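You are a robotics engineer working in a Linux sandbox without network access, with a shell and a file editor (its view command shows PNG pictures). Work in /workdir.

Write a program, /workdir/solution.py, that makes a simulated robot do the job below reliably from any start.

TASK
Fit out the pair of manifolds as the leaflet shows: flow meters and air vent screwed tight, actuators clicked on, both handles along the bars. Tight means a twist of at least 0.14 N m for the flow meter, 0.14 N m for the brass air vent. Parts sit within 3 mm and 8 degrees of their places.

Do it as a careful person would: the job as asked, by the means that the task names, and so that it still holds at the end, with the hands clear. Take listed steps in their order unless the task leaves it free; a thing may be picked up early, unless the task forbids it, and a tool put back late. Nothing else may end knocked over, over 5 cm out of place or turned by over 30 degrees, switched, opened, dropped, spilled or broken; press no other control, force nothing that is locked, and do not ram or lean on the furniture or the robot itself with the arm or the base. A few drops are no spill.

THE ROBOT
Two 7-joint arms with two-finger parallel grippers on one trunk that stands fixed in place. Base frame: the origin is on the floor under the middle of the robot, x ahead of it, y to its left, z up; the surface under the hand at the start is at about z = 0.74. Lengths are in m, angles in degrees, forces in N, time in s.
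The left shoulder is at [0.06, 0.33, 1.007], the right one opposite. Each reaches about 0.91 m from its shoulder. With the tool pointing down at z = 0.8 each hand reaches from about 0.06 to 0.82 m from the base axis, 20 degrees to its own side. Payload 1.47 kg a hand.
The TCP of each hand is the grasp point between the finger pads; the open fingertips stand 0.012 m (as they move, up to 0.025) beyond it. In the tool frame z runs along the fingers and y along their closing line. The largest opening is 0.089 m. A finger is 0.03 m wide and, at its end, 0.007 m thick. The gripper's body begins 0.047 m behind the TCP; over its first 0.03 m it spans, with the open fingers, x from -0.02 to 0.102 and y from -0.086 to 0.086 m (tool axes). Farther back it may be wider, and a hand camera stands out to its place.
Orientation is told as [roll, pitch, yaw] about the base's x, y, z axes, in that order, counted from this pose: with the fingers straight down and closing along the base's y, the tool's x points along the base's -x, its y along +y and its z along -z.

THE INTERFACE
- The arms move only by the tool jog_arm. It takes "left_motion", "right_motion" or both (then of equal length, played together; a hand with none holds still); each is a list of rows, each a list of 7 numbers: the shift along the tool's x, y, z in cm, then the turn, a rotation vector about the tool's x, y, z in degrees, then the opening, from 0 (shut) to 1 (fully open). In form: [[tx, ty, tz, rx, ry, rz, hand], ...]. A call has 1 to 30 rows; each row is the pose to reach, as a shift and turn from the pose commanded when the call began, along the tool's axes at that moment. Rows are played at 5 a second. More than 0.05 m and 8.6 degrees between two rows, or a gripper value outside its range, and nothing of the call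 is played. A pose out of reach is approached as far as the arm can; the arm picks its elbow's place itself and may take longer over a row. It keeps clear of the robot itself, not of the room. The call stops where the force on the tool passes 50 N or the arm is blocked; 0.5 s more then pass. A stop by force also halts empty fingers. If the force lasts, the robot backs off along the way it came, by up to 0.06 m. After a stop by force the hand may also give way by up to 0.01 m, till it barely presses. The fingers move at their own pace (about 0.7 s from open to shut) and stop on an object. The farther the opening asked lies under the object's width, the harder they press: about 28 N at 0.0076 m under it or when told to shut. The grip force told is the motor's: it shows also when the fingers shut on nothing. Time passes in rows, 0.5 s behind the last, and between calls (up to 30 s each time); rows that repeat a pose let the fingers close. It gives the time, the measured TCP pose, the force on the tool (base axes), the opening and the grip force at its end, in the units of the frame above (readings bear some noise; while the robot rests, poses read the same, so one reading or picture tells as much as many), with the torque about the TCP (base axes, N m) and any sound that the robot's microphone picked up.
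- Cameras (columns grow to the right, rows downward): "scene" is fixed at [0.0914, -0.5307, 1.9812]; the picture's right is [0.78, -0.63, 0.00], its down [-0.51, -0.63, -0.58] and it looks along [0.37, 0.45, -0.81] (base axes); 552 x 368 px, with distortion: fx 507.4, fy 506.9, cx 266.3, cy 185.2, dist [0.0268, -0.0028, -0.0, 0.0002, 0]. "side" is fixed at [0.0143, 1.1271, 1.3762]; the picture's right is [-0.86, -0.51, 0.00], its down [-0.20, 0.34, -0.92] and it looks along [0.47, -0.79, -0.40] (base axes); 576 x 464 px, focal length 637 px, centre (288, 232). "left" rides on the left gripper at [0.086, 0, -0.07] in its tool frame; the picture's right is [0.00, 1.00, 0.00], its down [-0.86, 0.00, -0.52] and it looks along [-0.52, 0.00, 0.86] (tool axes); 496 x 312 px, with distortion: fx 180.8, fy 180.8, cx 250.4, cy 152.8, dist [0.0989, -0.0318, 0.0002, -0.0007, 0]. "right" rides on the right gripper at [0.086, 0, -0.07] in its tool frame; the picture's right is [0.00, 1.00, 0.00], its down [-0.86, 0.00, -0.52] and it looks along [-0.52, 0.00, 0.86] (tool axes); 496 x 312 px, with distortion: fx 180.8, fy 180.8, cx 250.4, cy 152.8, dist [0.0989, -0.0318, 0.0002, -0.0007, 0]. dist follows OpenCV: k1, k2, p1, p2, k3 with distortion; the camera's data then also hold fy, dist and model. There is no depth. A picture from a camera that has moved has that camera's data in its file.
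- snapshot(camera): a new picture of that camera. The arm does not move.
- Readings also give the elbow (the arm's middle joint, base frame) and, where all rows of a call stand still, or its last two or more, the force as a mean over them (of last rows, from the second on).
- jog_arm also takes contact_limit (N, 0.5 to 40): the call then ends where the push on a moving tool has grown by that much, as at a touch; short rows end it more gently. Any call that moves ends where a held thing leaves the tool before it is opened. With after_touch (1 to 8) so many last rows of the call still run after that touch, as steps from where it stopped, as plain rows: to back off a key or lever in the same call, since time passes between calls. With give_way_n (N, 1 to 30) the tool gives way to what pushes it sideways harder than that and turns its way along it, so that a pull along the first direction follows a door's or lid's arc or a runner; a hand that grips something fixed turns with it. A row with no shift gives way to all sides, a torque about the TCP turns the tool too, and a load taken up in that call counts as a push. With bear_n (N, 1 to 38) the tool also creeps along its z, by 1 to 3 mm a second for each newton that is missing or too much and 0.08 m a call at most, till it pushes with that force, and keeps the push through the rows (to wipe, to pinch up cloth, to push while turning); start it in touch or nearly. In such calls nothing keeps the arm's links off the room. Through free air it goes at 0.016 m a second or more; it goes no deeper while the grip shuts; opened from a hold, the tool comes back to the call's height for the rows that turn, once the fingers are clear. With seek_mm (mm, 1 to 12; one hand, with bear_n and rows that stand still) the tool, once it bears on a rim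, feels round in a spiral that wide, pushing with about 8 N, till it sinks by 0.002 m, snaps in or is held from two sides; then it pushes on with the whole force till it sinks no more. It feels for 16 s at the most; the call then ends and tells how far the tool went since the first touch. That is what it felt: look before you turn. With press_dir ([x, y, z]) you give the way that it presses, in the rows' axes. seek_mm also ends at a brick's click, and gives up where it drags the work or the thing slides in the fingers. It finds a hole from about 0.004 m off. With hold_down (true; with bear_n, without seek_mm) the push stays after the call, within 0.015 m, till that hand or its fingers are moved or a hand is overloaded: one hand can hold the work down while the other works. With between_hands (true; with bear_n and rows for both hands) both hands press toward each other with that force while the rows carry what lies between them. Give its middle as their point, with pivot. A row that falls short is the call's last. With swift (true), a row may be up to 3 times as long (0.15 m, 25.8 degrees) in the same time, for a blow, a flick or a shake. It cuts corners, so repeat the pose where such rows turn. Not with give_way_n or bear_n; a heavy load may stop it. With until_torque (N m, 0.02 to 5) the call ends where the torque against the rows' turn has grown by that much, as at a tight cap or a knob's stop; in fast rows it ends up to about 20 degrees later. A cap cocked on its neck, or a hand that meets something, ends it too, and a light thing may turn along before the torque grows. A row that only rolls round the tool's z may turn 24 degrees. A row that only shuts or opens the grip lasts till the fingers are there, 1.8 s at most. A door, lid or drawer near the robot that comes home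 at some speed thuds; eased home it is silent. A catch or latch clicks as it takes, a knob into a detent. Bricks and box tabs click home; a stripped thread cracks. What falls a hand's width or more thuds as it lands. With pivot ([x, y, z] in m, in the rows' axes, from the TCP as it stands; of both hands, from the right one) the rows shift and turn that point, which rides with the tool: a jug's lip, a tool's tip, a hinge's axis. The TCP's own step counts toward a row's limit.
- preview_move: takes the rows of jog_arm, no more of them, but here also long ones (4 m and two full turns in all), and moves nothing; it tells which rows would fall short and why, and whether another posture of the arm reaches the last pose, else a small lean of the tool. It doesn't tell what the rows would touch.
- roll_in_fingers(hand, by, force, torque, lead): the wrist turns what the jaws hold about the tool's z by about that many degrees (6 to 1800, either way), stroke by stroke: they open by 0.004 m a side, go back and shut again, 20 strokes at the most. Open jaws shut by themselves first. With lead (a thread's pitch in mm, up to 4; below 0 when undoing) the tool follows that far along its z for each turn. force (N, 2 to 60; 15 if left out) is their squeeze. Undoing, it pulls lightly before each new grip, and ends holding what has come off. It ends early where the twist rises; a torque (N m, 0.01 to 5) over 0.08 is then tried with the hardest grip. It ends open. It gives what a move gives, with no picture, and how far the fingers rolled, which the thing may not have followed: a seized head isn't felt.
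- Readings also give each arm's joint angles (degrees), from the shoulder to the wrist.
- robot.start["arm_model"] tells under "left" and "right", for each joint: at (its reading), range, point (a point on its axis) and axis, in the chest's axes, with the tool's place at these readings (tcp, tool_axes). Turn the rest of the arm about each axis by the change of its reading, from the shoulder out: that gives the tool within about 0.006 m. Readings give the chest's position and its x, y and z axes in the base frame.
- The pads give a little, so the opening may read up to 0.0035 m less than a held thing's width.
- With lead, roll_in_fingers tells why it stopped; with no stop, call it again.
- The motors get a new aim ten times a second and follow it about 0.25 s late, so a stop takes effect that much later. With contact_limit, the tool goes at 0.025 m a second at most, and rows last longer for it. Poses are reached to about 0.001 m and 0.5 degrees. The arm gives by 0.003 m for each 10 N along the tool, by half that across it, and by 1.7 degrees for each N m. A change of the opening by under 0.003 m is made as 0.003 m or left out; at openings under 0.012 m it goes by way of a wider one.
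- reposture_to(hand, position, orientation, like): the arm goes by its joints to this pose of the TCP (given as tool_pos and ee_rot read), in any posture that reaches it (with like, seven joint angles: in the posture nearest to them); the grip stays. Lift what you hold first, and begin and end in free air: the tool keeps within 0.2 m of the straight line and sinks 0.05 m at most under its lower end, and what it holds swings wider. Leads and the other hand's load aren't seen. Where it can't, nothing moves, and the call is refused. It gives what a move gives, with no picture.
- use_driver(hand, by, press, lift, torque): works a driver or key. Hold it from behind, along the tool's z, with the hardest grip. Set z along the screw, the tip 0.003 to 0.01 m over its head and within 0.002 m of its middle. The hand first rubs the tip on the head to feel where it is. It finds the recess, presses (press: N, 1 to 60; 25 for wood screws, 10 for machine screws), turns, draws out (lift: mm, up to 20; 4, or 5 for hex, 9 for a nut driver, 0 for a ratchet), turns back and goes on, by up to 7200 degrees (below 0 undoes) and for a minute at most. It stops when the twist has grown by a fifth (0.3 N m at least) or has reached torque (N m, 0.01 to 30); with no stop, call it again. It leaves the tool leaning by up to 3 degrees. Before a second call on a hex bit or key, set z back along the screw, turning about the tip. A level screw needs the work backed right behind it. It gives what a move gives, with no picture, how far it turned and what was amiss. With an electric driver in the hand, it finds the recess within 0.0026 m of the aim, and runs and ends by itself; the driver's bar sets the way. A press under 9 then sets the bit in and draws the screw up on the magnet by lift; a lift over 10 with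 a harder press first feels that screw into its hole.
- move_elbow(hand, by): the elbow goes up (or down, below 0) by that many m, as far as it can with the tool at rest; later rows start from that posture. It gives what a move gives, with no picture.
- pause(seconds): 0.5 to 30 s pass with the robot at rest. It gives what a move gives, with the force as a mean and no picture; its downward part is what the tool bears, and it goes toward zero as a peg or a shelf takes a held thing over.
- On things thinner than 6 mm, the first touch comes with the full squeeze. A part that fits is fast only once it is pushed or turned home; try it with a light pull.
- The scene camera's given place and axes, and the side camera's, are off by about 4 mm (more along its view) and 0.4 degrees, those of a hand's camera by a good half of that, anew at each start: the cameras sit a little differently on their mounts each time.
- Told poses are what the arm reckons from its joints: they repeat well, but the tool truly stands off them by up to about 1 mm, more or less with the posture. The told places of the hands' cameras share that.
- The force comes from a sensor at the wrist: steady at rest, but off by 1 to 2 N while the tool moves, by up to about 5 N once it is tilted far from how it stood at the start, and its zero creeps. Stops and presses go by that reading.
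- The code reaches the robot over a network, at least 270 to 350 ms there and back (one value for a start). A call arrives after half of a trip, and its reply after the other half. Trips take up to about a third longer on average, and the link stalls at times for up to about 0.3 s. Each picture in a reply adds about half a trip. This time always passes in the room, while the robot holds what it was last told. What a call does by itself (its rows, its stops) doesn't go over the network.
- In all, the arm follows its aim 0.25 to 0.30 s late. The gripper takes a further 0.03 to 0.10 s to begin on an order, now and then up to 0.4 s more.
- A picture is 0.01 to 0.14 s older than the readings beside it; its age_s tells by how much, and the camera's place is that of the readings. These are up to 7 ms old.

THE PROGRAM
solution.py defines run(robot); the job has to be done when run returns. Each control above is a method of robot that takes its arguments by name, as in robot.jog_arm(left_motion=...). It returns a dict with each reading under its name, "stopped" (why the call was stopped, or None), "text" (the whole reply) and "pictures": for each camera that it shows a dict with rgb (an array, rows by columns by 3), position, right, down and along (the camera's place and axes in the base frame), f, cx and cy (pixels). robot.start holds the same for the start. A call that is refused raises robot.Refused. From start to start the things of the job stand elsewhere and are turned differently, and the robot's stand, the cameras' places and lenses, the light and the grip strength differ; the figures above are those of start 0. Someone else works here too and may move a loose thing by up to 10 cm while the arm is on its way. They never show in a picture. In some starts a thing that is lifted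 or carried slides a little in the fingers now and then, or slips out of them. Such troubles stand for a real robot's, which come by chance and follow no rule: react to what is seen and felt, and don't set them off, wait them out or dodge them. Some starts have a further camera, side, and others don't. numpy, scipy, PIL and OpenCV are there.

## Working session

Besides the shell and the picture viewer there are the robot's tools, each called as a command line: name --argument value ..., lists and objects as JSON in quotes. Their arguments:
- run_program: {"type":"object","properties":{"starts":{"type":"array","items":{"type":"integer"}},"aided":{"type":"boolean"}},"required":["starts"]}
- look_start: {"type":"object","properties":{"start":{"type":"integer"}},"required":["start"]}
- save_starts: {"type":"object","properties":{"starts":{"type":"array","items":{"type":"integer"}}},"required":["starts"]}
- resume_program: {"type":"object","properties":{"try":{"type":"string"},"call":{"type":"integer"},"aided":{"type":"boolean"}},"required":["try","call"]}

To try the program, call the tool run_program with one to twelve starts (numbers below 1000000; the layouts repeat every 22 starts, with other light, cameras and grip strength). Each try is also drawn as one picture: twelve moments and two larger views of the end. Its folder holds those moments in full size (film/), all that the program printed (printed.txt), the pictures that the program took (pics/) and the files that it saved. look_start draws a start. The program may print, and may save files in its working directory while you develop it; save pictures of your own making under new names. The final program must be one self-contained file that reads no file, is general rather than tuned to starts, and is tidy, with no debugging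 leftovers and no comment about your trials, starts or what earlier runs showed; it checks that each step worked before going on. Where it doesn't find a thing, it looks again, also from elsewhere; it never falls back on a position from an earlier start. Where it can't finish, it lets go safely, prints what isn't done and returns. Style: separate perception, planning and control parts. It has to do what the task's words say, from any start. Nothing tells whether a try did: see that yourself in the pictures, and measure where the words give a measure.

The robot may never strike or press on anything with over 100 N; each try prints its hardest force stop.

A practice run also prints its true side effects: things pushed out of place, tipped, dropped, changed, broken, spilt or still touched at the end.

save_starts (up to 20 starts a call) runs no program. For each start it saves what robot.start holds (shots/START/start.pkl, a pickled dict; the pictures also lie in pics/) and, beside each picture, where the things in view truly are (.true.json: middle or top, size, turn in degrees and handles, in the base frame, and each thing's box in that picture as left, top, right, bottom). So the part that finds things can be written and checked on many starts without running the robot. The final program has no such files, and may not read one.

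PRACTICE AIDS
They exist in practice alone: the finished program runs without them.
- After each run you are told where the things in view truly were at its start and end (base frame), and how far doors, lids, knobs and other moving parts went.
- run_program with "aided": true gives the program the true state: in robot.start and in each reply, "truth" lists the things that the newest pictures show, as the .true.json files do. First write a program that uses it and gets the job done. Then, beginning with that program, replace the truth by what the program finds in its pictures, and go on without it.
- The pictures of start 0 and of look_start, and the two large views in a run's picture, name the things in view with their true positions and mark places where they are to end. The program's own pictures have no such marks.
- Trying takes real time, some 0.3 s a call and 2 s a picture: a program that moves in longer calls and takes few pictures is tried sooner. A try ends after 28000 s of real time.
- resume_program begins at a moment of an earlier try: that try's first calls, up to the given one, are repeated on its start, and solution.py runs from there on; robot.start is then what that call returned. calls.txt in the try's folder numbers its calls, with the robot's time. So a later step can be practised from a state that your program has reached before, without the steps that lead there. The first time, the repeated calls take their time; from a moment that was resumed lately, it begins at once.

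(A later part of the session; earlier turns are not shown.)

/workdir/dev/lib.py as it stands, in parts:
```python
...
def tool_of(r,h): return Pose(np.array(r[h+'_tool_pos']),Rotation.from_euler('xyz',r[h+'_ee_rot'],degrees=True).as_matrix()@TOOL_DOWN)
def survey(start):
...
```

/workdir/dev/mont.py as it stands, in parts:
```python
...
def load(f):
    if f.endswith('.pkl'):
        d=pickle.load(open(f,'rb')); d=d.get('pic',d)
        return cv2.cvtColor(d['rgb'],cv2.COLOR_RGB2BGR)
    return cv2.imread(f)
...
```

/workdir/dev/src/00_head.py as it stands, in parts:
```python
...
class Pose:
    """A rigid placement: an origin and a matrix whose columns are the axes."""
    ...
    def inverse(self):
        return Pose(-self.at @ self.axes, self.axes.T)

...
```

```bash
cd /workdir; cat dev/src/00_head.py dev/src/10_solids.py dev/src/15_models.py
```

```text
"""Fit out a pair of heating manifolds as their leaflet shows.

The file has five parts: shapes (what the things look like), perception,
planning, control and the job itself. Lengths are in metres and angles in
degrees unless a name says otherwise.
"""
from dataclasses import dataclass, field, replace
from functools import cached_property

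import cv2
import numpy as np
from scipy.optimize import least_squares, minimize
from scipy.spatial.transform import Rotation

MM = 0.001
TABLE_Z = 0.74
UP = np.array([0.0, 0.0, 1.0])
TOOL_DOWN = np.diag([-1.0, 1.0, -1.0])


def turn(axis, degrees):
    """Rotation matrix about a coordinate axis."""
    return Rotation.from_euler(axis, degrees, degrees=True).as_matrix()


def wrap(degrees, period=360.0):
    """The equivalent angle that lies nearest to zero."""
    return (degrees + period / 2) % period - period / 2


def bearing(vector):
    """Direction of a vector seen from above."""
    return float(np.degrees(np.arctan2(vector[1], vector[0])))


@dataclass(frozen=True)
class Pose:
    """A rigid placement: an origin and a matrix whose columns are the axes."""
    at: np.ndarray
    axes: np.ndarray = field(default_factory=lambda: np.eye(3))

    @staticmethod
    def upright(x, y, z, yaw=0.0):
        return Pose(np.array([x, y, z], float), turn("z", yaw))

    def apply(self, points):
        return np.asarray(points) @ self.axes.T + self.at

    def local(self, points):
        return (np.asarray(points) - self.at) @ self.axes

    def __matmul__(self, other):
        return Pose(self.apply(other.at), self.axes @ other.axes)

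    def inverse(self):
        return Pose(-self.at @ self.axes, self.axes.T)

    def moved(self, shift):
        return Pose(self.at + np.asarray(shift), self.axes)

    def spun(self, rotation, about):
        """This pose after a rotation about a point, both in the outer frame."""
        return Pose(about + rotation @ (self.at - about), rotation @ self.axes)

    @property
    def yaw(self):
        return bearing(self.axes[:, 0])

    @property
    def tilt(self):
        return float(np.degrees(np.arccos(np.clip(self.axes[2, 2], -1, 1))))


# ======================================================================
# Shapes
# ======================================================================

def slab_span(origin, direction, low, high):
    """Ray parameters between which one coordinate lies from low to high."""
    direction = np.where(np.abs(direction) < 1e-12, 1e-12, direction)
    a, b = (low - origin) / direction, (high - origin) / direction
    return np.minimum(a, b), np.maximum(a, b)


def circle_span(origin, directions, radius):
    """Ray parameters between which rays are within radius of the z axis."""
    a = (directions[:, :2] ** 2).sum(1) + 1e-18
    b = directions[:, :2] @ origin[:2]
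    disc = b * b - a * (origin[:2] @ origin[:2] - radius ** 2)
    root = np.sqrt(np.maximum(disc, 0))
    return (np.where(disc > 0, (-b - root) / a, np.inf),
            np.where(disc > 0, (-b + root) / a, -np.inf))


class Tube:
    """A cylinder along z, possibly bored. Sizes are given in millimetres.

    edges names the outlines that are crisp enough to measure by: t for the
    top rim, b for the bottom rim, s for the sides and i for the bore's rim.
    """

    def __init__(self, radius, z0, z1, colour, edges="", bore=0.0, at=(0, 0)):
        self.radius, self.z0, self.z1, self.bore = radius * MM, z0 * MM, z1 * MM, bore * MM
        self.colour, self.edges = colour, edges
        self.pose = Pose(np.array([at[0], at[1], 0.0]) * MM)

    def first_hit(self, origin, directions, shrink=0.0):
        origin = origin - self.pose.at
        near, far = slab_span(origin[2], directions[:, 2], self.z0 + shrink, self.z1 - shrink)
        enter, leave = circle_span(origin, directions, self.radius - shrink)
        near, far = np.maximum(near, enter), np.minimum(far, leave)
        if self.bore:
            enter, leave = circle_span(origin, directions, self.bore + shrink)
            near = np.where((enter <= near) & (near < leave), leave, near)
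        return np.where((near < far) & (far > 0), near, np.inf)

    def distance(self, points):
        points = points - self.pose.at
        out = np.hypot(points[..., 0], points[..., 1]) - self.radius
        up = np.abs(points[..., 2] - (self.z0 + self.z1) / 2) - (self.z1 - self.z0) / 2
        return np.hypot(np.maximum(out, 0), np.maximum(up, 0)) + np.minimum(np.maximum(out, up), 0)

    def outline(self, eye, step):
        """Points on the measurable outlines and the outlines' directions there."""
        points, tangents = [np.zeros((0, 3))], [np.zeros((0, 3))]
        for key, radius, z in (("t", self.radius, self.z1), ("b", self.radius, self.z0),
                               ("i", self.bore, self.z1)):
            if key in self.edges:
                angle = np.linspace(0, 2 * np.pi, max(8, int(2 * np.pi * radius / step)), endpoint=False)
                cos, sin = np.cos(angle), np.sin(angle)
                points.append(np.c_[radius * cos, radius * sin, np.full_like(cos, z)])
                tangents.append(np.c_[-sin, cos, 0 * cos])
        eye = eye - self.pose.at
        away = np.hypot(eye[0], eye[1])
        if "s" in self.edges and away > self.radius * 1.2:
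            z = np.arange(self.z0 + step / 2, self.z1, step)
            for side in (-1, 1):
                angle = np.arctan2(eye[1], eye[0]) + side * np.arccos(self.radius / away)
                limb = self.radius * np.array([np.cos(angle), np.sin(angle)])
                points.append(np.c_[np.tile(limb, (len(z), 1)), z])
                tangents.append(np.tile(UP, (len(z), 1)))
        return np.vstack(points) + self.pose.at, np.vstack(tangents)


class Box:
    """A box between limits given in millimetres, pitched about its middle.

    edges is t to measure by the top face's outline and a for all edges.
    """

    def __init__(self, xs, ys, zs, colour, edges="", pitch=0.0):
        limits = np.sort(np.array([xs, ys, zs], float), axis=1) * MM
        self.half = (limits[:, 1] - limits[:, 0]) / 2
        self.pose = Pose(limits.mean(1), turn("y", pitch))
        self.colour, self.edges = colour, edges

    def first_hit(self, origin, directions, shrink=0.0):
        half = self.half - shrink
        near, far = slab_span(self.pose.local(origin), directions @ self.pose.axes, -half, half)
        near, far = near.max(1), far.min(1)
        return np.where((near < far) & (far > 0), near, np.inf)

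    def distance(self, points):
        out = np.abs(self.pose.local(points)) - self.half
        return np.linalg.norm(np.maximum(out, 0), axis=-1) + np.minimum(out.max(-1), 0)

    def outline(self, eye, step):
        points, tangents = [np.zeros((0, 3))], [np.zeros((0, 3))]
        for axis in range(3 if self.edges else 0):
            count = max(1, int(2 * self.half[axis] / step))
            run = ((np.arange(count) + 0.5) / count * 2 - 1) * self.half[axis]
            for signs in ((-1, -1), (-1, 1), (1, -1), (1, 1)):
                corner = np.insert(np.array(signs, float), axis, 0) * self.half
                if self.edges == "a" or corner[2] > 0:
                    points.append(corner + np.outer(run, np.eye(3)[axis]))
                    tangents.append(np.tile(np.eye(3)[axis], (count, 1)))
        return self.pose.apply(np.vstack(points)), np.vstack(tangents) @ self.pose.axes.T

    def surface(self, step):
        """Points that cover the faces."""
        runs = [np.linspace(-h, h, max(2, int(np.ceil(2 * h / step)) + 1)) for h in self.half]
        grid = np.stack(np.meshgrid(*runs, indexing="ij"), -1).reshape(-1, 3)
        return self.pose.apply(grid[(np.abs(grid) >= self.half - 1e-9).any(1)])


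@dataclass(frozen=True)
class Body:
    """Solids at a pose."""
    solids: list
    pose: Pose

    def hits(self, eye, directions, shrink=0.0):
        """For each solid and ray, the ray parameter of the first hit."""
        eye, directions = self.pose.local(eye), directions @ self.pose.axes
        return np.array([solid.first_hit(eye, directions, shrink) for solid in self.solids])

    def hides(self, eye, points):
        return (self.hits(eye, points - eye, 0.3 * MM) < 1).any(0)

    def distance(self, points):
        points = self.pose.local(points)
        return np.min([solid.distance(points) for solid in self.solids], axis=0)

    def outline(self, eye, step):
        """Unhidden outline points and their directions, in the body's frame."""
        parts = [solid.outline(self.pose.local(eye), step) for solid in self.solids if solid.edges]
        points, tangents = (np.vstack(column) for column in zip(*parts))
        seen = ~self.hides(eye, self.pose.apply(points))
        return points[seen], tangents[seen]



def tip_reach(opening):
    """How far the fingertips stand beyond the TCP; they swing on a parallel linkage."""
    return float(np.sqrt(0.055 ** 2 - (opening / 2 - 0.0089) ** 2)) - 0.03004


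def finger_solids(opening, pad=0.0):
    """Fingers and their links in the tool frame, grown by pad millimetres."""
    gap, tip, solids = opening / 2 / MM, tip_reach(opening) / MM, []
    for side in (-1, 1):
        for half, inner, outer, back, front in ((15, gap, gap + 7, tip - 40, tip),
                                                (15, gap, gap + 14, tip - 48, tip - 10),
                                                (17, gap, gap + 24, tip - 70, tip - 38),
                                                (17, 10, gap / 2 + 56, -90, tip - 56)):
            solids.append(Box((-half - pad, half + pad), (side * (inner - pad), side * (outer + pad)),
                              (back, front + pad), "dark"))
    return solids


PALM = Box((-26, 26), (-52, 52), (-150, -47), "white")
WRIST = [Box((20, 104), (-26, 26), (-125, -50), "dark"),
         Box((-72, -20), (-32, 32), (-150, -92), "dark"),
         Box((-48, 48), (-48, 48), (-300, -150), "white")]

FLOW_X, RETURN_X = 50, -50
CIRCUIT_YS = (90, 30, -30, -90)
POCKET_Y, VENT_Y, STEM_Y = -150, -210, 160
BAR_TOPS = {FLOW_X: 92.5, RETURN_X: 67.5}
PORT_TOP, SEAT_TOP, POCKET_HEIGHT, STEM_HEIGHT, BOARD_TOP = 107.0, 90.3, 14.0, 25.3, 12.5


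def manifold_solids():
    """The two bars on their board. The origin lies on the table amid the circuits; y runs along the bars."""
    solids = [Box((-94, 94), (-237, 207), (0, BOARD_TOP), "wood")]
    solids += [Tube(4, BOARD_TOP, 14.8, "steel", "t", at=(x, y)) for x in (-82.2, 82.2) for y in (195.5, -225)]
    for y in (*CIRCUIT_YS, VENT_Y):
        solids += [Tube(13.8, BAR_TOPS[FLOW_X], PORT_TOP, "brass", "tsb", 9.5, (FLOW_X, y)),
                   Tube(9.6, BAR_TOPS[FLOW_X], PORT_TOP - 1.4, None, "i", 8.67, (FLOW_X, y))]
    for y in CIRCUIT_YS:
        solids += [Tube(11.9, 80, SEAT_TOP, "brass", "ts", at=(RETURN_X, y)),
                   Tube(1.86, SEAT_TOP, 95.4, "steel", "t", at=(RETURN_X, y)),
                   Tube(15.8, 74, 78.2, "steel", "t", at=(RETURN_X, y)),
                   Tube(17, 67, 74, "brass", at=(RETURN_X, y))]
    for x, end, colour in ((FLOW_X, -228, "red"), (RETURN_X, -168, "blue")):
        top = BAR_TOPS[x]
        solids += [Box((x - 16, x + 16), (end, 188), (top - 33, top - 0.5), "steel"),
                   Box((x - 13, x + 13), (end - 8, end), (top - 30, top - 3), "brass"),
                   Box((x - 19, x + 19), (104, 117), (top - 36, top + 3), colour),
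                   Tube(11, top - 2, top + 15, "steel", at=(x, STEM_Y)),
                   Box((x - 4.5, x + 4.5), (STEM_Y - 4.5, STEM_Y + 4.5), (top + 15.3, top + STEM_HEIGHT), "brass", "a"),
                   Tube(9.92, top, top + POCKET_HEIGHT, "brass", "tsib", 4.5, (x, POCKET_Y))]
    return solids


MANIFOLD = manifold_solids()
LEAFLET_STAND = [Box((146, 340), (-254, 223), (72, 90), "wood", "t"),
                 Box((168, 320), (-215, -185), (0, 72), "wood"),
                 Box((168, 320), (155, 185), (0, 72), "wood"),
                 Box((228, 238), (-226, 196), (75, 405), None, pitch=25)]
RACK_TOP = 23.0
RACK = [Box((-175, 105), (-65, 65), (0, RACK_TOP), "wood", "t")]


@dataclass(frozen=True, eq=False)
class Kind:
    """A sort of part. Its frame has the origin at its foot and z along its axis."""
    name: str
    solids: list
    colour: str
    width: float
    band: tuple
    symmetry: float = 0.0

    @property
    def height(self):
        return max(solid.pose.at[2] + (solid.z1 if isinstance(solid, Tube) else solid.half[2]) for solid in self.solids)


def thermometer(colour):
    return Kind(f"{colour} thermometer",
                [Tube(3.5, 0, 14, "steel"), Tube(21, 14, 28, colour, "tsb"), Tube(18, 27, 28.2, "white", "t")],
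                colour, 42 * MM, (15, 28))


def handle(colour):
    wings = [Box((side * 8, side * 29), (-3.5, 3.5), (8, 21), colour, "a", pitch=-side * 25) for side in (-1, 1)]
    return Kind(f"{colour} handle", [Box((-10, 10), (-10, 10), (0, 16), colour, "a"), *wings],
                colour, 20 * MM, (0, 16), symmetry=180.0)


FLOW_METER = Kind("flow meter",
                  [Tube(7.5, 0, 12, "brass"), Tube(14.6, 12, 19.5, "brass"), Tube(12.2, 19.5, 40, "dark", "ts"),
                   Tube(8, 40, 69, None, "ts")], "dark", 24.5 * MM, (20, 40))
VENT = Kind("air vent",
            [Tube(7.5, 0, 12, "brass", "s"), Tube(12, 12, 22, "brass"), Tube(16, 22, 60, "brass", "tsb"),
             Tube(11, 60, 64, "brass"), Tube(5, 64, 72, "dark", "ts")], "brass", 32 * MM, (23, 60))
RING = Kind("lock ring", [Tube(16, 0, 15, "red", "tsbi", 12.8)], "red", 32.5 * MM, (0, 15))
ACTUATOR = Kind("actuator",
                [Tube(18, 0, 13, None, "b"), Tube(21, 13, 48, "white", "ts"), Tube(11, 48, 52, "blue", "t")],
                "blue", 41.5 * MM, (14, 48))
BLUE_THERMOMETER, RED_THERMOMETER = thermometer("blue"), thermometer("red")
BLUE_HANDLE, RED_HANDLE = handle("blue"), handle("red")
```

```bash
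cd /workdir; cat dev/src/20_view.py dev/src/25_manifold.py dev/lib.py; cat /tmp/t1.py
```

```text
# ======================================================================
# Perception
# ======================================================================

@dataclass
class Calibration:
    """What has been learnt about one hand's camera.

    mount corrects its told place: a shift along its own axes, then a rotation
    vector in degrees. table is the colour in which it shows the table.
    """
    mount: np.ndarray = field(default_factory=lambda: np.zeros(6))
    table: np.ndarray = None


def ramp(values, low, high):
    return np.clip((values - low) / (high - low), 0, 1)


def colour_maps(image, table):
    """For each colour, how well each pixel fits it, from 0 to 1."""
    tones = np.log(cv2.GaussianBlur(image, (0, 0), 0.7) / table.astype(np.float32) + 0.06)
    red, blue, light = tones[..., 0] - tones[..., 1], tones[..., 2] - tones[..., 1], tones.mean(-1)
    plain = ramp(np.hypot(red, blue), 0.3, 0.15)
    return {"red": ramp(red, 0.25, 0.5) * ramp(blue, -0.45, -0.25),
            "blue": ramp(blue - red, 0.2, 0.45) * ramp(blue, 0.08, 0.2),
            "brass": ramp(blue, -0.45, -0.65) * ramp(red, 0.6, 0.45),
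            "wood": ramp(blue, -0.15, -0.25) * ramp(blue, -0.65, -0.5) * ramp(red, 0.45, 0.35),
            "white": plain * ramp(light, 0.1, 0.35),
            "steel": plain,
            "dark": ramp(light, -0.45, -0.8) * ramp(np.hypot(red, blue), 0.45, 0.25)}


class View:
    """One picture of a hand's camera, with the pose of that hand."""

    def __init__(self, picture, tool, opening, calibration):
        self.image = picture["rgb"].astype(np.float32)
        u, _, vt = np.linalg.svd(np.array([picture[k] for k in ("right", "down", "along")], float).T)
        self.told = Pose(np.array(picture["position"], float), u @ vt)
        self.focal = np.array([picture["f"], picture.get("fy", picture["f"])])
        self.centre = np.array([picture["cx"], picture["cy"]])
        self.lens = np.array(picture.get("dist", np.zeros(5)), float)
        self.tool, self.opening, self.calibration = tool, opening, calibration
        self.hand = Body([*finger_solids(opening, 1.0), PALM], tool)

    @cached_property
    def colours(self):
        return colour_maps(self.image, self.calibration.table)

    def camera(self, mount=None):
        mount = self.calibration.mount if mount is None else mount
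        return self.told @ Pose(mount[:3], Rotation.from_rotvec(mount[3:], degrees=True).as_matrix())

    @property
    def eye(self):
        return self.camera().at

    def project(self, points, mount=None):
        local = self.camera(mount).local(points)
        depth = np.maximum(local[..., 2], 1e-4)
        x, y = local[..., 0] / depth, local[..., 1] / depth
        k1, k2, p1, p2, k3 = self.lens
        r2 = np.minimum(x * x + y * y, 2.8)
        gain = 1 + r2 * (k1 + r2 * (k2 + r2 * k3))
        warped = np.stack([x * gain + 2 * p1 * x * y + p2 * (r2 + 2 * x * x),
                           y * gain + p1 * (r2 + 2 * y * y) + 2 * p2 * x * y], -1)
        return warped * self.focal + self.centre

    def rays(self, pixels):
        matrix = np.array([[self.focal[0], 0, self.centre[0]], [0, self.focal[1], self.centre[1]], [0, 0, 1]])
        flat = cv2.undistortPointsIter(np.array(pixels, float).reshape(-1, 1, 2), matrix, self.lens,
                                       None, None, (3, 20, 1e-6)).reshape(-1, 2)
        return np.c_[flat, np.ones(len(flat))] @ self.camera().axes.T

    def on_level(self, pixels, z):
        """Where the pixels' rays meet the level z."""
        rays = self.rays(pixels)
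        return self.eye + rays * ((z - self.eye[2]) / np.minimum(rays[:, 2:], -1e-6))

    def inside(self, pixels, margin=2):
        rows, columns = self.image.shape[:2]
        return ((pixels >= margin) & (pixels <= np.array([columns, rows]) - 1 - margin)).all(-1)

    def sees(self, points, others=()):
        """Which points lie in the picture, hidden by neither the hand nor the other bodies."""
        seen = self.inside(self.project(points))
        for body in (self.hand, *others):
            seen &= ~body.hides(self.eye, points)
        return seen

    def pixel_size(self, point):
        return float(np.linalg.norm(point - self.eye) / self.focal[0])


def sample(image, pixels):
    """Interpolated values of an image at an array of pixels."""
    flat = pixels.reshape(-1, 2).astype(np.float32)
    padded = np.vstack([flat, np.zeros((-len(flat) % 256, 2), np.float32)]).reshape(-1, 256, 2)
    values = cv2.remap(image, padded[..., 0], padded[..., 1], cv2.INTER_CUBIC, borderMode=cv2.BORDER_REPLICATE)
    return values.reshape(-1, *image.shape[2:])[:len(flat)].reshape(*pixels.shape[:-1], *image.shape[2:])


@dataclass
class Edges:
    """Outline points of a body and where a picture shows an edge across each."""
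    view: View
    points: np.ndarray
    normals: np.ndarray
    found: np.ndarray
    weights: np.ndarray

    def misses(self, pose, mount=None):
        """Distances in pixels between the outline at this pose and the edges."""
        return ((self.view.project(pose.apply(self.points), mount) - self.found) * self.normals).sum(1)


CONTRAST = np.array([[0.33, 0.5, 0.17], [0.9, -0.9, 0.0], [0.45, 0.45, -0.9]], np.float32).T


def find_edges(view, body, reach, others=()):
    """Look for the strongest edge within reach pixels of each visible outline point."""
    step = max(1.2 * MM, 2.5 * view.pixel_size(body.pose.at))
    points, tangents = body.outline(view.eye, step)
    seen = view.sees(body.pose.apply(points), others)
    points, tangents = points[seen], tangents[seen]
    pixels = view.project(body.pose.apply(points))
    along = view.project(body.pose.apply(points + 1e-4 * tangents)) - pixels
    along /= np.linalg.norm(along, axis=1, keepdims=True) + 1e-12
    normals = along[:, ::-1] * [1, -1]
    if not len(points):
        return Edges(view, points, normals, pixels, np.zeros(0))
    offsets = np.arange(-reach - 0.75, reach + 0.76, 0.25)
    line = pixels[:, None] + offsets[:, None] * normals[:, None]
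    profile = np.mean([sample(view.image, line + shift * along[:, None]) for shift in (-0.8, 0, 0.8)], 0) @ CONTRAST
    slope = np.linalg.norm(profile[:, 4:] - profile[:, :-4], axis=2)
    offsets = offsets[2:-2]
    peaks = np.where((slope[:, 1:-1] >= slope[:, :-2]) & (slope[:, 1:-1] >= slope[:, 2:]), slope[:, 1:-1], 0)
    best = (peaks * np.exp(-0.5 * (offsets[1:-1] / reach) ** 2)).argmax(1)
    row = np.arange(len(best))
    before, top, after = (slope[row, best + k] for k in range(3))
    offset = offsets[best + 1] + 0.125 * np.clip((after - before) / (2 * top - before - after + 1e-6), -1, 1)
    weights = np.clip((peaks[row, best] - 3) / 12, 0, 1)
    return Edges(view, points, normals, pixels + offset[:, None] * normals, weights)


def soften(misses, scale=0.5):
    """Residuals whose squares grow only slowly for outliers."""
    return np.sign(misses) * np.sqrt(np.log1p((misses / scale) ** 2))



WORK_AREA = np.array([[0.30, -0.62], [1.00, 0.72]])
MOUNT_UNITS = np.array([MM, MM, MM, 1, 1, 1])


def table_colour(views):
    """The commonest colour of the work area, which is the table's."""
    points = np.stack(np.meshgrid(*np.linspace(*WORK_AREA, 90).T, [TABLE_Z]), -1).reshape(-1, 3)
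    colours = np.vstack([sample(view.image, view.project(points[view.sees(points)])) for view in views])
    tones = np.log(np.maximum(colours, 1))
    centre = np.median(tones, axis=0)
    for _ in range(5):
        off = tones - centre
        near = (np.abs(off.mean(1)) < 0.3) & (np.ptp(off, axis=1) < 0.2)
        centre = np.median(tones[near], axis=0) if near.any() else centre
    return np.exp(centre)


def manifold_marks():
    """Groups of points on the manifold: their colour, height, places and weight."""
    circle = np.array([turn("z", angle)[:2, 0] for angle in range(0, 360, 60)])

    def around(x, ys, radius):
        return np.vstack([[x, y] + radius * circle for y in ys])

    gaps = (60, 0, -60, -120)
    return [("brass", PORT_TOP, around(FLOW_X, (*CIRCUIT_YS, VENT_Y), 11), 1.0),
            ("brass", SEAT_TOP, around(RETURN_X, CIRCUIT_YS, 7), 1.0),
            ("steel", BAR_TOPS[FLOW_X], around(FLOW_X, gaps, 6), 0.5),
            ("steel", BAR_TOPS[RETURN_X], around(RETURN_X, gaps, 6), 0.5),
            ("red", BAR_TOPS[FLOW_X] + 3, around(FLOW_X, [111], 4), 0.5),
            ("blue", BAR_TOPS[RETURN_X] + 3, around(RETURN_X, [111], 4), 0.5)]


def spot_manifold(view):
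    """The pose at which the manifold's colours fit a view best, and how well, from 0 to 1."""
    step, margin = 3 * MM, 85
    xs, ys = (np.arange(low - margin * step, high + margin * step, step) for low, high in ((0.45, 0.85), (-0.3, 0.3)))
    grid = np.stack(np.meshgrid(xs, ys, indexing="ij"), -1)
    marks, maps = manifold_marks(), []
    for colour, height, _, _ in marks:
        pixels = view.project(np.dstack([grid, np.full(grid.shape[:2], TABLE_Z + height * MM)]))
        maps.append(cv2.blur(sample(view.colours[colour], pixels) * view.inside(pixels), (3, 3)))
    best = (-1.0, None)
    for yaw in np.arange(-30, 30.1, 1.5):
        score = 0
        for (_, _, places, weight), evidence in zip(marks, maps):
            for i, j in np.round(places * MM @ turn("z", yaw)[:2, :2].T / step).astype(int):
                score = score + weight / len(places) * evidence[margin + i:i - margin, margin + j:j - margin]
        i, j = np.unravel_index(score.argmax(), score.shape)
        if score[i, j] > best[0]:
            best = (score[i, j], Pose.upright(xs[margin + i], ys[margin + j], TABLE_Z, yaw))
    return best[1], best[0] / sum(mark[3] for mark in marks)


def shifted(pose, change):
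    """A pose after a shift in millimetres and a turn about the vertical."""
    return Pose(pose.at + change[:3] * MM, turn("z", change[3]) @ pose.axes)


def calibrate(views, pose):
    """Fit the manifold's pose and the cameras' mounts together to its outlines in several views.

    Returns the pose and the share of the outline points that found their edge.
    """
    calibrations = list({id(view.calibration): view.calibration for view in views}.values())
    slot = {id(calibration): 3 + 6 * k for k, calibration in enumerate(calibrations)}
    spread = np.tile([3, 3, 3, 0.3, 0.3, 0.3], len(calibrations))
    start, values = pose, np.r_[0, 0, 0, np.concatenate([c.mount / MOUNT_UNITS for c in calibrations])]

    def misses(values, edges):
        at = slot[id(edges.view.calibration)]
        return edges.misses(shifted(start, np.insert(values[:3], 2, 0)), values[at:at + 6] * MOUNT_UNITS)

    for reach in (7, 6, 5, 4, 3, 2.5, 2, 1.5):
        found = [find_edges(view, Body(MANIFOLD, pose), reach) for view in views]
        values = least_squares(
            lambda v: np.concatenate([0.2 * e.weights * soften(misses(v, e), reach / 3) for e in found] + [v[3:] / spread]),
            values, max_nfev=6).x
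        pose = shifted(start, np.insert(values[:3], 2, 0))
        for calibration in calibrations:
            calibration.mount = values[slot[id(calibration)]:][:6] * MOUNT_UNITS
    return pose, float(np.concatenate([(np.abs(misses(values, e)) < 0.8) * (e.weights > 0.2) for e in found]).mean())
import sys,pickle,glob,time,os
exec(''.join(open(f).read() for f in sorted(glob.glob('/workdir/dev/src/*.py'))))
def tool_of(r,h): return Pose(np.array(r[h+'_tool_pos']),Rotation.from_euler('xyz',r[h+'_ee_rot'],degrees=True).as_matrix()@TOOL_DOWN)
def survey(start):
    data,o=pickle.load(open(glob.glob(f'/workdir/runs/01[23]_start{start}/survey.pkl')[0],'rb'))
    C={'left':Calibration(),'right':Calibration()}
    V={'left':[],'right':[]}; truth={}
    for h,p,r in data:
        V[h].append(View(p,tool_of(r,h),r[h+'_opening'],C[h]))
        for t in r['truth']: truth[(t['name'],tuple(t['centre']))]=t
    for h in V: C[h].table=table_colour(V[h][:1])
    f=f'/tmp/cal{start}.pkl'; M=None
    if os.path.exists(f):
        at,ax,C['left'].mount,C['right'].mount=pickle.load(open(f,'rb')); M=Pose(at,ax)
    return V,list(truth.values()),M
def draw(v,bodies,sc=3,all_edges=False,col=(0,255,0)):
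    im=cv2.resize((255*(v.image/255)**0.75).astype(np.uint8)[...,::-1],None,fx=sc,fy=sc,interpolation=cv2.INTER_CUBIC)
    for b in bodies:
        if all_edges:
            import copy
            S=[copy.copy(s) for s in b.solids]
            for s in S: s.edges='tsb' if isinstance(s,Tube) else 'a'
            b=Body(S,b.pose)
        p,_=b.outline(v.eye,max(0.001,2*v.pixel_size(b.pose.at))); p=b.pose.apply(p); p=p[v.inside(v.project(p))]
        for q in (v.project(p)+0.5)*sc-0.5: cv2.circle(im,(int(round(q[0])),int(round(q[1]))),1,col,-1)
    return im
exec(open('/workdir/dev/lib.py').read())
for s in range(int(sys.argv[1]),44,2):
    if os.path.exists(f'/tmp/cal{s}.pkl'): os.remove(f'/tmp/cal{s}.pkl')
    V,T,_=survey(s); t=time.time()
    P,sc=spot_manifold(V['right'][0]); P2,sc2=spot_manifold(V['left'][0]); t1=time.time()
    Mr,qr=calibrate(V['right'][:4],P); Ml,ql=calibrate(V['left'][:4],P2)
    M,q=calibrate(V['right'][:4]+V['left'][:4],Mr)
    pickle.dump((M.at,M.axes,V['left'][0].calibration.mount,V['right'][0].calibration.mount),open(f'/tmp/cal{s}.pkl','wb'))
    print(s,'%.2f %.2f'%(sc,sc2),np.round((P.at-M.at)[:2]*1000),np.round((P2.at-M.at)[:2]*1000),'M',np.round(M.at[:2]*1000,1),'%.2f'%M.yaw,'r-l',np.round((Mr.at-Ml.at)[:2]*1000,1),'q %.2f %.2f'%(qr,ql),*[np.round(V[h][0].calibration.mount/MOUNT_UNITS,1) for h in V],'%.1f %.1f'%(t1-t,time.time()-t1))
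```

```bash
cd /workdir; cat dev/base.py dev/x.py dev/e9.py dev/mont.py; cat start0/pics/000_right.json; python3 -c "
import pickle
d,o=pickle.load(open('runs/012_start22/survey.pkl','rb'))
h,p,r=d[0]
print({k:v for k,v in p.items() if k!='rgb'})
print({k:v for k,v in r.items() if k!='truth'})
for t in r['truth']: print(t)
print(o.keys())
"
```

```text
import numpy as np, cv2, pickle, time, os, json
from scipy.spatial.transform import Rotation as Rot
R0 = np.diag([-1.0, 1.0, -1.0])
def rot(roll=0, pitch=0, yaw=0):
    return Rot.from_euler('xyz', [roll, pitch, yaw], degrees=True).as_matrix() @ R0
class Rob:
    def __init__(s, robot):
        s.r = robot; s.last = dict(robot.start); s.grip = {h: min(1, s.last[h+'_opening']/0.0887) for h in ('left','right')}
        s.n = 0
    def pos(s, h): return np.array(s.last[h+'_tool_pos'])
    def R(s, h): return rot(*s.last[h+'_ee_rot'])
    def call(s, name, v=False, **kw):
        t=time.time()
        out = getattr(s.r, name)(**kw)
        s.last.update(out)
        if v or out.get('stopped'):
            print('>>', name, {k:(x if 'motion' not in k else (len(x),np.round(x[-1],3).tolist())) for k,x in kw.items()}, 'real %.1f'%(time.time()-t), list(out.get('pictures',{})))
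            print('\n'.join('    '+l for l in out['text'].split('\n') if not l.startswith('chest') and 'elbow' not in l and (v==2 or not l.startswith('left_' if ('right_motion' in kw or kw.get('hand')=='right') else 'right_'))))
        return out
    def rows(s, h, p, R, g=None, step=0.04, astep=7.0, hold=0):
        p0, Ra = s.pos(h), s.R(h)
        g = s.grip[h] if g is None else g
        d = Ra.T @ (np.array(p)-p0); rv = Rot.from_matrix(Ra.T @ R).as_rotvec(degrees=True)
        n = int(max(1, np.ceil(np.linalg.norm(d)/step), np.ceil(np.linalg.norm(rv)/astep)))
        rows = [[*(d*100*k/n), *(rv*k/n), g] for k in range(1, n+1)]
        return [[float(x) for x in r] for r in rows + [rows[-1]]*hold]
    def go(s, h, p=None, R=None, g=None, step=0.04, astep=7.0, hold=0, v=False, **kw):
        p = s.pos(h) if p is None else p
        R = s.R(h) if R is None else R
        while True:
            rows = s.rows(h, p, R, g, step, astep, hold)
            if g is not None: s.grip[h] = g
            out = s.call('jog_arm', v=v, **{h+'_motion': rows[:30]}, **kw)
            if len(rows) <= 30 or out['stopped']: return out
    def shot(s, cam, name):
        out = s.call('snapshot', camera=cam)
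        pic = out['pictures'][cam]
        pickle.dump({'pic':pic, 'read':{k:v for k,v in s.last.items() if k not in('pictures',)}}, open(f'{name}.pkl','wb'))
        return pic
def leanR(az, lean, flip=True):
    """fingers lean away along azimuth az; camera on the far side when flip"""
    return Rot.from_euler('z', az, degrees=True).as_matrix() @ Rot.from_euler('y', -lean, degrees=True).as_matrix() @ rot(0,0,180 if flip else 0)
def eul(R):
    return [float(x) for x in Rot.from_matrix(R @ R0.T).as_euler('xyz', degrees=True)]
def tipz(w): return 0.012 + np.sqrt(0.055**2-(w/2-0.0089)**2) - 0.04204
def home(b,h):
    b.call('reposture_to', hand=h, position=[0.42,0.42 if h=='left' else -0.42,1.03], orientation=[0,0,180], like=[0,0,0,105,0,75,0])
def things(robot,name): return [t for t in robot.start['truth'] if t['name']==name]
# ---- experiment helpers
def log(b,h,tag=''):
    L=b.last
    t=L.get('text','')
    extra=[l for l in t.split('\n') if not (l.startswith('left_') or l.startswith('right_') or l.startswith('chest') or l.startswith('time'))]
    print('%-14s n%d t%.0f'%(tag,b.n,L['time']),'p',np.round(np.array(L[h+'_tool_pos'])*1000,1),'r',L[h+'_ee_rot'],'F',L[h+'_ft_force'],'T',L[h+'_wrist_torque'],'o',L[h+'_opening'],'g',L[h+'_grasp_force'],'|',L.get('stopped'),'|',' '.join(e for e in extra if 'joints allow' not in e)[:260])
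_c=Rob.call
def _call(s,name,v=False,**kw):
    out=getattr(s.r,name)(**kw); s.last.update(out); s.n+=1
    return out
Rob.call=_call
def settle(b,h,p,R,n=2):
    for k in range(n):
        b.go(h,p,R)
def truth(b,name,near,cam='scene'):
    out=b.call('snapshot',camera=cam)
    ts=[t for t in out.get('truth',[]) if t['name']==name]
    if not ts: print('   truth: none'); return None
    t=min(ts,key=lambda t:np.linalg.norm(np.array(t['centre'][:2])-near[:2]))
    print('   truth',{k:t[k] for k in t if k not in('box','size')}); return t
def spin(b,h,deg,g=None,dz=0,step=8.0,**kw):
    R=b.R(h); ax=R.T@np.array([0,0,-1.0]); n=int(np.ceil(abs(deg)/step))
    if g is not None: b.grip[h]=g
    rows=[[float(x) for x in (*(ax*dz*100*k/n),*(ax*deg*k/n),b.grip[h])] for k in range(1,n+1)]
    return b.call('jog_arm',**{h+'_motion':rows},**kw)
def grip(b,h,w,n=1):
    b.grip[h]=min(1,w/0.0887)
    return b.call('jog_arm',**{h+'_motion':[[0,0,0,0,0,0,b.grip[h]]]*n})
def shift(b,h,d,n=1,hold=0,**kw):
    d=b.R(h).T@np.array(d)*100
    rows=[[float(x) for x in (*(d*k/n),0,0,0,b.grip[h])] for k in range(1,n+1)]
    return b.call('jog_arm',**{h+'_motion':rows+[rows[-1]]*hold},**kw)
M0=np.array([0.6548,0.0256,0.74])
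def slog(b,h,tag=''):
    L=b.last; t=L.get('text','')
    extra=[l for l in t.split('\n') if not (l.startswith('left_') or l.startswith('right_') or l.startswith('chest') or l.startswith('time') or 'joints allow' in l)]
    print('%-8s n%d'%(tag,b.n),np.round(np.array(L[h+'_tool_pos'])*1000,1),'F',L[h+'_ft_force'],'T',L[h+'_wrist_torque'],'o',L[h+'_opening'],' '.join(extra)[:200])
def pick(b,h,xy,zlow,w,az,lean,off=0.0):
    """lowest pad corner at zlow; returns tcp - (xy,0)"""
    R=leanR(az,lean); c,s=np.cos(np.radians(lean)),np.sin(np.radians(lean))
    fw=np.array([np.cos(np.radians(az)),np.sin(np.radians(az)),0])
    p=np.r_[xy,zlow+tipz(w)*c+0.015*s]-fw*off
    b.go(h,[*p[:2],0.93],R,g=(w+0.016)/0.0887); b.go(h,p+[0,0,0.04],R); settle(b,h,p+[0,0,0.04],R,1); b.go(h,p,R,step=0.01,contact_limit=8); slog(b,h,'at')
    grip(b,h,0); slog(b,h,'grip'); d=R.T@(b.pos(h)-np.r_[xy,0])
    shift(b,h,[0,0,0.04],n=3); b.go(h,[*p[:2],0.97],R); slog(b,h,'lift')
    return d
def probe(b,h,n,fmax=38,dz=0.001):
    for k in range(n):
        shift(b,h,[0,0,-dz]); slog(b,h,'step')
        if b.last[h+'_ft_force'][2]>fmax: break
def run(robot):
    b = Rob(robot)
    home(b,'left'); home(b,'right')
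    data=[]
    for h,s in (('right',-1),('left',1)):
        P=[(0.56,0.10,1.04,-15,25),(0.62,0.08,0.97,-95,0),(0.62,0.05,0.95,-20,15),(0.62,0.08,0.97,70,0)]
        P+=[(0.66,0.32,0.96,0,30),(0.52,0.30,0.97,0,25)] if s<0 else [(0.70,0.28,0.99,0,30),(0.70,0.48,0.99,10,30),(0.50,0.48,0.99,15,25),(0.48,0.25,0.99,-5,25)]
        for (x,y,z,az,lean) in P:
            b.go(h,[x,s*y,z],leanR(az*s,lean)); 
            if b.last['stopped']: print(h,x,y,z,b.last['stopped'])
            o=b.call('snapshot',camera=h)
            data.append((h,o['pictures'][h],{k:v for k,v in o.items() if k!='pictures'}))
        home(b,h)
    o=b.call('snapshot',camera='scene')
    pickle.dump((data,o),open('survey.pkl','wb'))
import sys,cv2,pickle,numpy as np
def load(f):
    if f.endswith('.pkl'):
        d=pickle.load(open(f,'rb')); d=d.get('pic',d)
        return cv2.cvtColor(d['rgb'],cv2.COLOR_RGB2BGR)
    return cv2.imread(f)
def mont(files,out,cols=2,sc=2,flip=False,crop=None):
    ims=[]
    for f in files:
        im=load(f) if isinstance(f,str) else f
        if crop: im=im[crop[1]:crop[3],crop[0]:crop[2]]
        if flip: im=im[::-1,::-1]
        im=cv2.resize(im,None,fx=sc,fy=sc,interpolation=cv2.INTER_CUBIC)
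        if isinstance(f,str): cv2.putText(im,f.split('/')[-1][:-4],(4,16),0,0.5,(0,255,255),1)
        ims.append(im)
    H=max(i.shape[0] for i in ims);W=max(i.shape[1] for i in ims)
    ims=[np.pad(i,((0,H-i.shape[0]),(0,W-i.shape[1]),(0,0))) for i in ims]
    while len(ims)%cols: ims.append(np.zeros_like(ims[0]))
    cv2.imwrite(out,np.vstack([np.hstack(ims[i:i+cols]) for i in range(0,len(ims),cols)]))
if __name__=='__main__':
    import argparse
    a=argparse.ArgumentParser();a.add_argument('out');a.add_argument('f',nargs='+');a.add_argument('-c',type=int,default=2);a.add_argument('-s',type=float,default=2);a.add_argument('-r',action='store_true');a.add_argument('--crop',type=int,nargs=4)
    a=a.parse_args(); mont(a.f,a.out,a.c,a.s,a.r,a.crop)
{"position": [0.3493, -0.1588, 1.1184], "right": [-0.0009, 1.0, 0.0015], "down": [0.8549, -0.0001, 0.5189], "along": [0.5189, 0.0018, -0.8549], "f": 180.8, "cx": 250.4, "cy": 152.8, "fy": 180.8, "dist": [0.0989, -0.0318, 0.0002, -0.0007, 0], "model": "radial", "age_s": 0.041}{'position': array([ 0.6058, -0.087 ,  1.1382]), 'right': array([ 0.2627, -0.9649,  0.0038]), 'down': array([-0.9594, -0.2609,  0.1072]), 'along': array([-0.1025, -0.0318, -0.9943]), 'f': 180.8, 'cx': 250.4, 'cy': 152.8, 'fy': 180.8, 'dist': array([ 0.0989, -0.0318,  0.0002, -0.0007,  0.    ]), 'model': 'radial', 'age_s': 0.027}
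{'stopped': None, 'text': 'taken', 'taken': ''}
{'name': 'red lock ring', 'centre': [0.703, 0.276, 0.747], 'size': [0.032, 0.032, 0.015], 'yaw': -96.0, 'tilt': 0, 'foot_top_z': [0.74, 0.755]}
{'name': 'red lock ring', 'centre': [0.731, 0.348, 0.747], 'size': [0.032, 0.032, 0.015], 'yaw': -91.0, 'tilt': 0, 'foot_top_z': [0.74, 0.755]}
{'name': 'red lock ring', 'centre': [0.781, 0.209, 0.747], 'size': [0.032, 0.032, 0.015], 'yaw': -95.0, 'tilt': 0, 'foot_top_z': [0.74, 0.755]}
{'name': 'red lock ring', 'centre': [0.906, 0.318, 0.747], 'size': [0.032, 0.032, 0.015], 'yaw': -67.0, 'tilt': 0, 'foot_top_z': [0.74, 0.755]}
{'name': 'red thermometer', 'centre': [0.667, -0.339, 0.764], 'size': [0.042, 0.042, 0.028], 'yaw': -96.0, 'tilt': 0, 'foot_top_z': [0.75, 0.778]}
{'name': 'red butterfly handle', 'centre': [0.542, 0.448, 0.752], 'size': [0.058, 0.02, 0.025], 'yaw': -39.0, 'tilt': 0, 'foot_top_z': [0.74, 0.765]}
{'name': 'blue thermometer', 'centre': [0.674, -0.269, 0.764], 'size': [0.042, 0.042, 0.028], 'yaw': -96.0, 'tilt': 0, 'foot_top_z': [0.75, 0.778]}
{'name': 'blue butterfly handle', 'centre': [0.724, 0.44, 0.752], 'size': [0.058, 0.02, 0.025], 'yaw': 9.0, 'tilt': 0, 'foot_top_z': [0.74, 0.765]}
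{'name': 'flow meter', 'centre': [0.54, -0.254, 0.785], 'size': [0.027, 0.031, 0.069], 'yaw': -96.0, 'tilt': 0, 'foot_top_z': [0.751, 0.82]}
{'name': 'valve actuator', 'centre': [0.471, 0.195, 0.766], 'size': [0.042, 0.042, 0.052], 'yaw': -103.0, 'tilt': 0, 'foot_top_z': [0.74, 0.792]}
{'name': 'flow meter', 'centre': [0.605, -0.261, 0.785], 'size': [0.027, 0.031, 0.069], 'yaw': -81.0, 'tilt': 0, 'foot_top_z': [0.751, 0.82]}
{'name': 'valve actuator', 'centre': [0.561, 0.33, 0.766], 'size': [0.042, 0.042, 0.052], 'yaw': -62.0, 'tilt': 0, 'foot_top_z': [0.74, 0.792]}
{'name': 'flow meter', 'centre': [0.532, -0.324, 0.785], 'size': [0.027, 0.031, 0.069], 'yaw': -66.0, 'tilt': 0, 'foot_top_z': [0.751, 0.82]}
{'name': 'valve actuator', 'centre': [0.633, 0.261, 0.766], 'size': [0.042, 0.042, 0.052], 'yaw': -73.0, 'tilt': 0, 'foot_top_z': [0.74, 0.792]}
{'name': 'flow meter', 'centre': [0.597, -0.331, 0.785], 'size': [0.027, 0.031, 0.069], 'yaw': -51.0, 'tilt': 0, 'foot_top_z': [0.751, 0.82]}
{'name': 'valve actuator', 'centre': [0.668, 0.368, 0.766], 'size': [0.042, 0.042, 0.052], 'yaw': -113.0, 'tilt': 0, 'foot_top_z': [0.74, 0.792]}
dict_keys(['stopped', 'text', 'taken', 'truth', 'pictures'])
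```

View /workdir/start0/pics/000_scene.png

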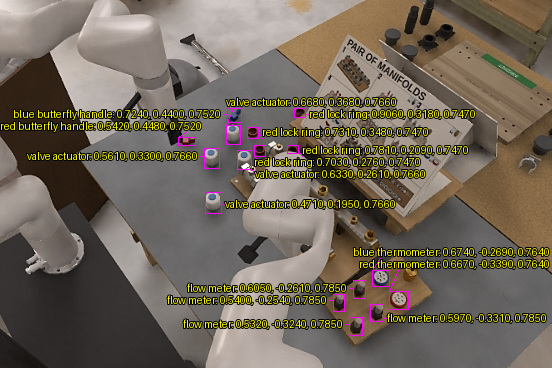

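```bash
cd /workdir; python3 - <<'E'
import glob,pickle
exec(open('dev/lib.py').read())
out=[]
for f in glob.glob('runs/0*/*.pkl'):
    if 'survey' in f: continue
    d=pickle.load(open(f,'rb'))
    if not isinstance(d,dict) or 'pic' not in d: continue
    p=d['pic']
    for h in ('left','right'):
        T=tool_of(d['read'],h)
        C=Pose(np.array(p['position']),np.array([p[k] for k in ('right','down','along')]).T)
        L=T.inverse()@C
        if np.linalg.norm(L.at-[0.086,0,-0.07])<0.01: out.append((f[5:8],h,np.r_[L.at*1000,L.axes[:,2],L.axes[:,0]]))
for r in sorted(set(o[0] for o in out)):
  for h in ('left','right'):
    a=np.array([o[2] for o in out if o[1]==h and o[0]==r])
    if len(a): print(r,h,len(a),np.round(np.median(a,0),4))
for s in (3,5,9):
    d=pickle.load(open(f'shots/{s}/start.pkl','rb'))
    for h in ('left','right'):
        p=d['pictures'][h]; T=tool_of(d,h)
        C=Pose(np.array(p['position']),np.array([p[k] for k in ('right','down','along')]).T); L=T.inverse()@C
        print(s,h,np.round(np.r_[L.at*1000,L.axes[:,2],L.axes[:,0]],4),p['f'],p['cx'],p['cy'],p['dist'])
E
```

```text
004 left 1 [ 8.56213e+01 -3.00000e-01 -6.94507e+01 -5.19500e-01  8.00000e-04
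  8.54400e-01  6.00000e-04  1.00000e+00 -5.00000e-04]
004 right 16 [ 8.54091e+01  3.64800e-01 -7.05359e+01 -5.17800e-01 -4.00000e-04
  8.55500e-01 -2.00000e-04  1.00000e+00  4.00000e-04]
005 left 4 [ 8.52395e+01  2.10200e-01 -7.00026e+01 -5.16800e-01 -1.20000e-03
  8.56200e-01 -1.00000e-03  1.00000e+00  8.00000e-04]
005 right 16 [ 8.55891e+01 -1.30600e-01 -7.05541e+01 -5.17700e-01 -2.00000e-04
  8.55500e-01 -6.00000e-04  1.00000e+00 -2.00000e-04]
006 left 23 [ 8.54264e+01  2.02000e-02 -7.02967e+01 -5.17000e-01 -8.00000e-04
  8.56000e-01 -2.00000e-04  1.00000e+00  1.00000e-03]
006 right 23 [ 8.56772e+01  7.18000e-02 -7.06260e+01 -5.17000e-01  4.00000e-04
  8.56000e-01  4.00000e-04  1.00000e+00 -3.00000e-04]
007 right 4 [ 8.56711e+01  2.97800e-01 -7.05738e+01 -5.16200e-01 -1.00000e-04
  8.56500e-01 -1.00000e-04  1.00000e+00  4.00000e-04]
008 right 1 [ 8.55688e+01  3.23000e-02 -7.04537e+01 -5.16800e-01 -8.00000e-04
  8.56100e-01  1.10000e-03  1.00010e+00  1.70000e-03]
009 right 1 [ 8.57289e+01 -1.63200e-01 -7.10798e+01 -5.15400e-01 -2.00000e-04
  8.56900e-01  1.00000e-04  1.00000e+00  4.00000e-04]
010 left 9 [ 8.52921e+01  2.96600e-01 -7.02294e+01 -5.16500e-01 -7.00000e-04
  8.56300e-01  1.00000e-04  1.00000e+00  1.00000e-03]
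010 right 3 [ 8.55693e+01  4.54800e-01 -7.05599e+01 -5.17100e-01 -6.00000e-04
  8.55900e-01 -3.00000e-04  1.00000e+00  9.00000e-04]
011 left 1 [ 8.54286e+01 -1.56400e-01 -7.09002e+01 -5.15900e-01 -6.00000e-04
  8.56700e-01  5.00000e-04  9.99900e-01  9.00000e-04]
011 right 2 [ 8.54938e+01  2.31300e-01 -7.04999e+01 -5.16300e-01  5.00000e-04
  8.56400e-01 -0.00000e+00  1.00000e+00 -7.00000e-04]
3 left [ 8.51999e+01  1.48700e-01 -7.03000e+01 -5.18200e-01 -3.00000e-04
  8.55200e-01 -1.00000e-03  1.00000e+00 -4.00000e-04] 180.8 250.4 152.8 [ 0.0989 -0.0318  0.0002 -0.0007  0.    ]
3 right [ 8.560e+01  4.000e-01 -7.050e+01 -5.182e-01 -5.000e-04  8.553e-01
 -6.000e-04  1.000e+00  3.000e-04] 180.8 250.4 152.8 [ 0.0989 -0.0318  0.0002 -0.0007  0.    ]
5 left [ 8.53995e+01 -3.49100e-01 -6.98000e+01 -5.15800e-01  2.00000e-04
  8.56700e-01  5.00000e-04  1.00000e+00  1.00000e-04] 180.8 250.4 152.8 [ 0.0989 -0.0318  0.0002 -0.0007  0.    ]
5 right [ 8.550e+01  5.000e-01 -7.070e+01 -5.172e-01  4.000e-04  8.559e-01
 -1.000e-04  1.000e+00 -5.000e-04] 180.8 250.4 152.8 [ 0.0989 -0.0318  0.0002 -0.0007  0.    ]
9 left [ 8.59774e+01 -2.28000e-01 -7.00507e+01 -5.17500e-01 -2.00000e-04
  8.55700e-01  1.40000e-03  1.00000e+00  1.10000e-03] 180.8 250.4 152.8 [ 0.0989 -0.0318  0.0002 -0.0007  0.    ]
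9 right [ 8.52e+01  1.00e-01 -7.07e+01 -5.17e-01 -1.30e-03  8.56e-01  7.00e-04
  1.00e+00  2.00e-03] 180.8 250.4 152.8 [ 0.0989 -0.0318  0.0002 -0.0007  0.    ]
```

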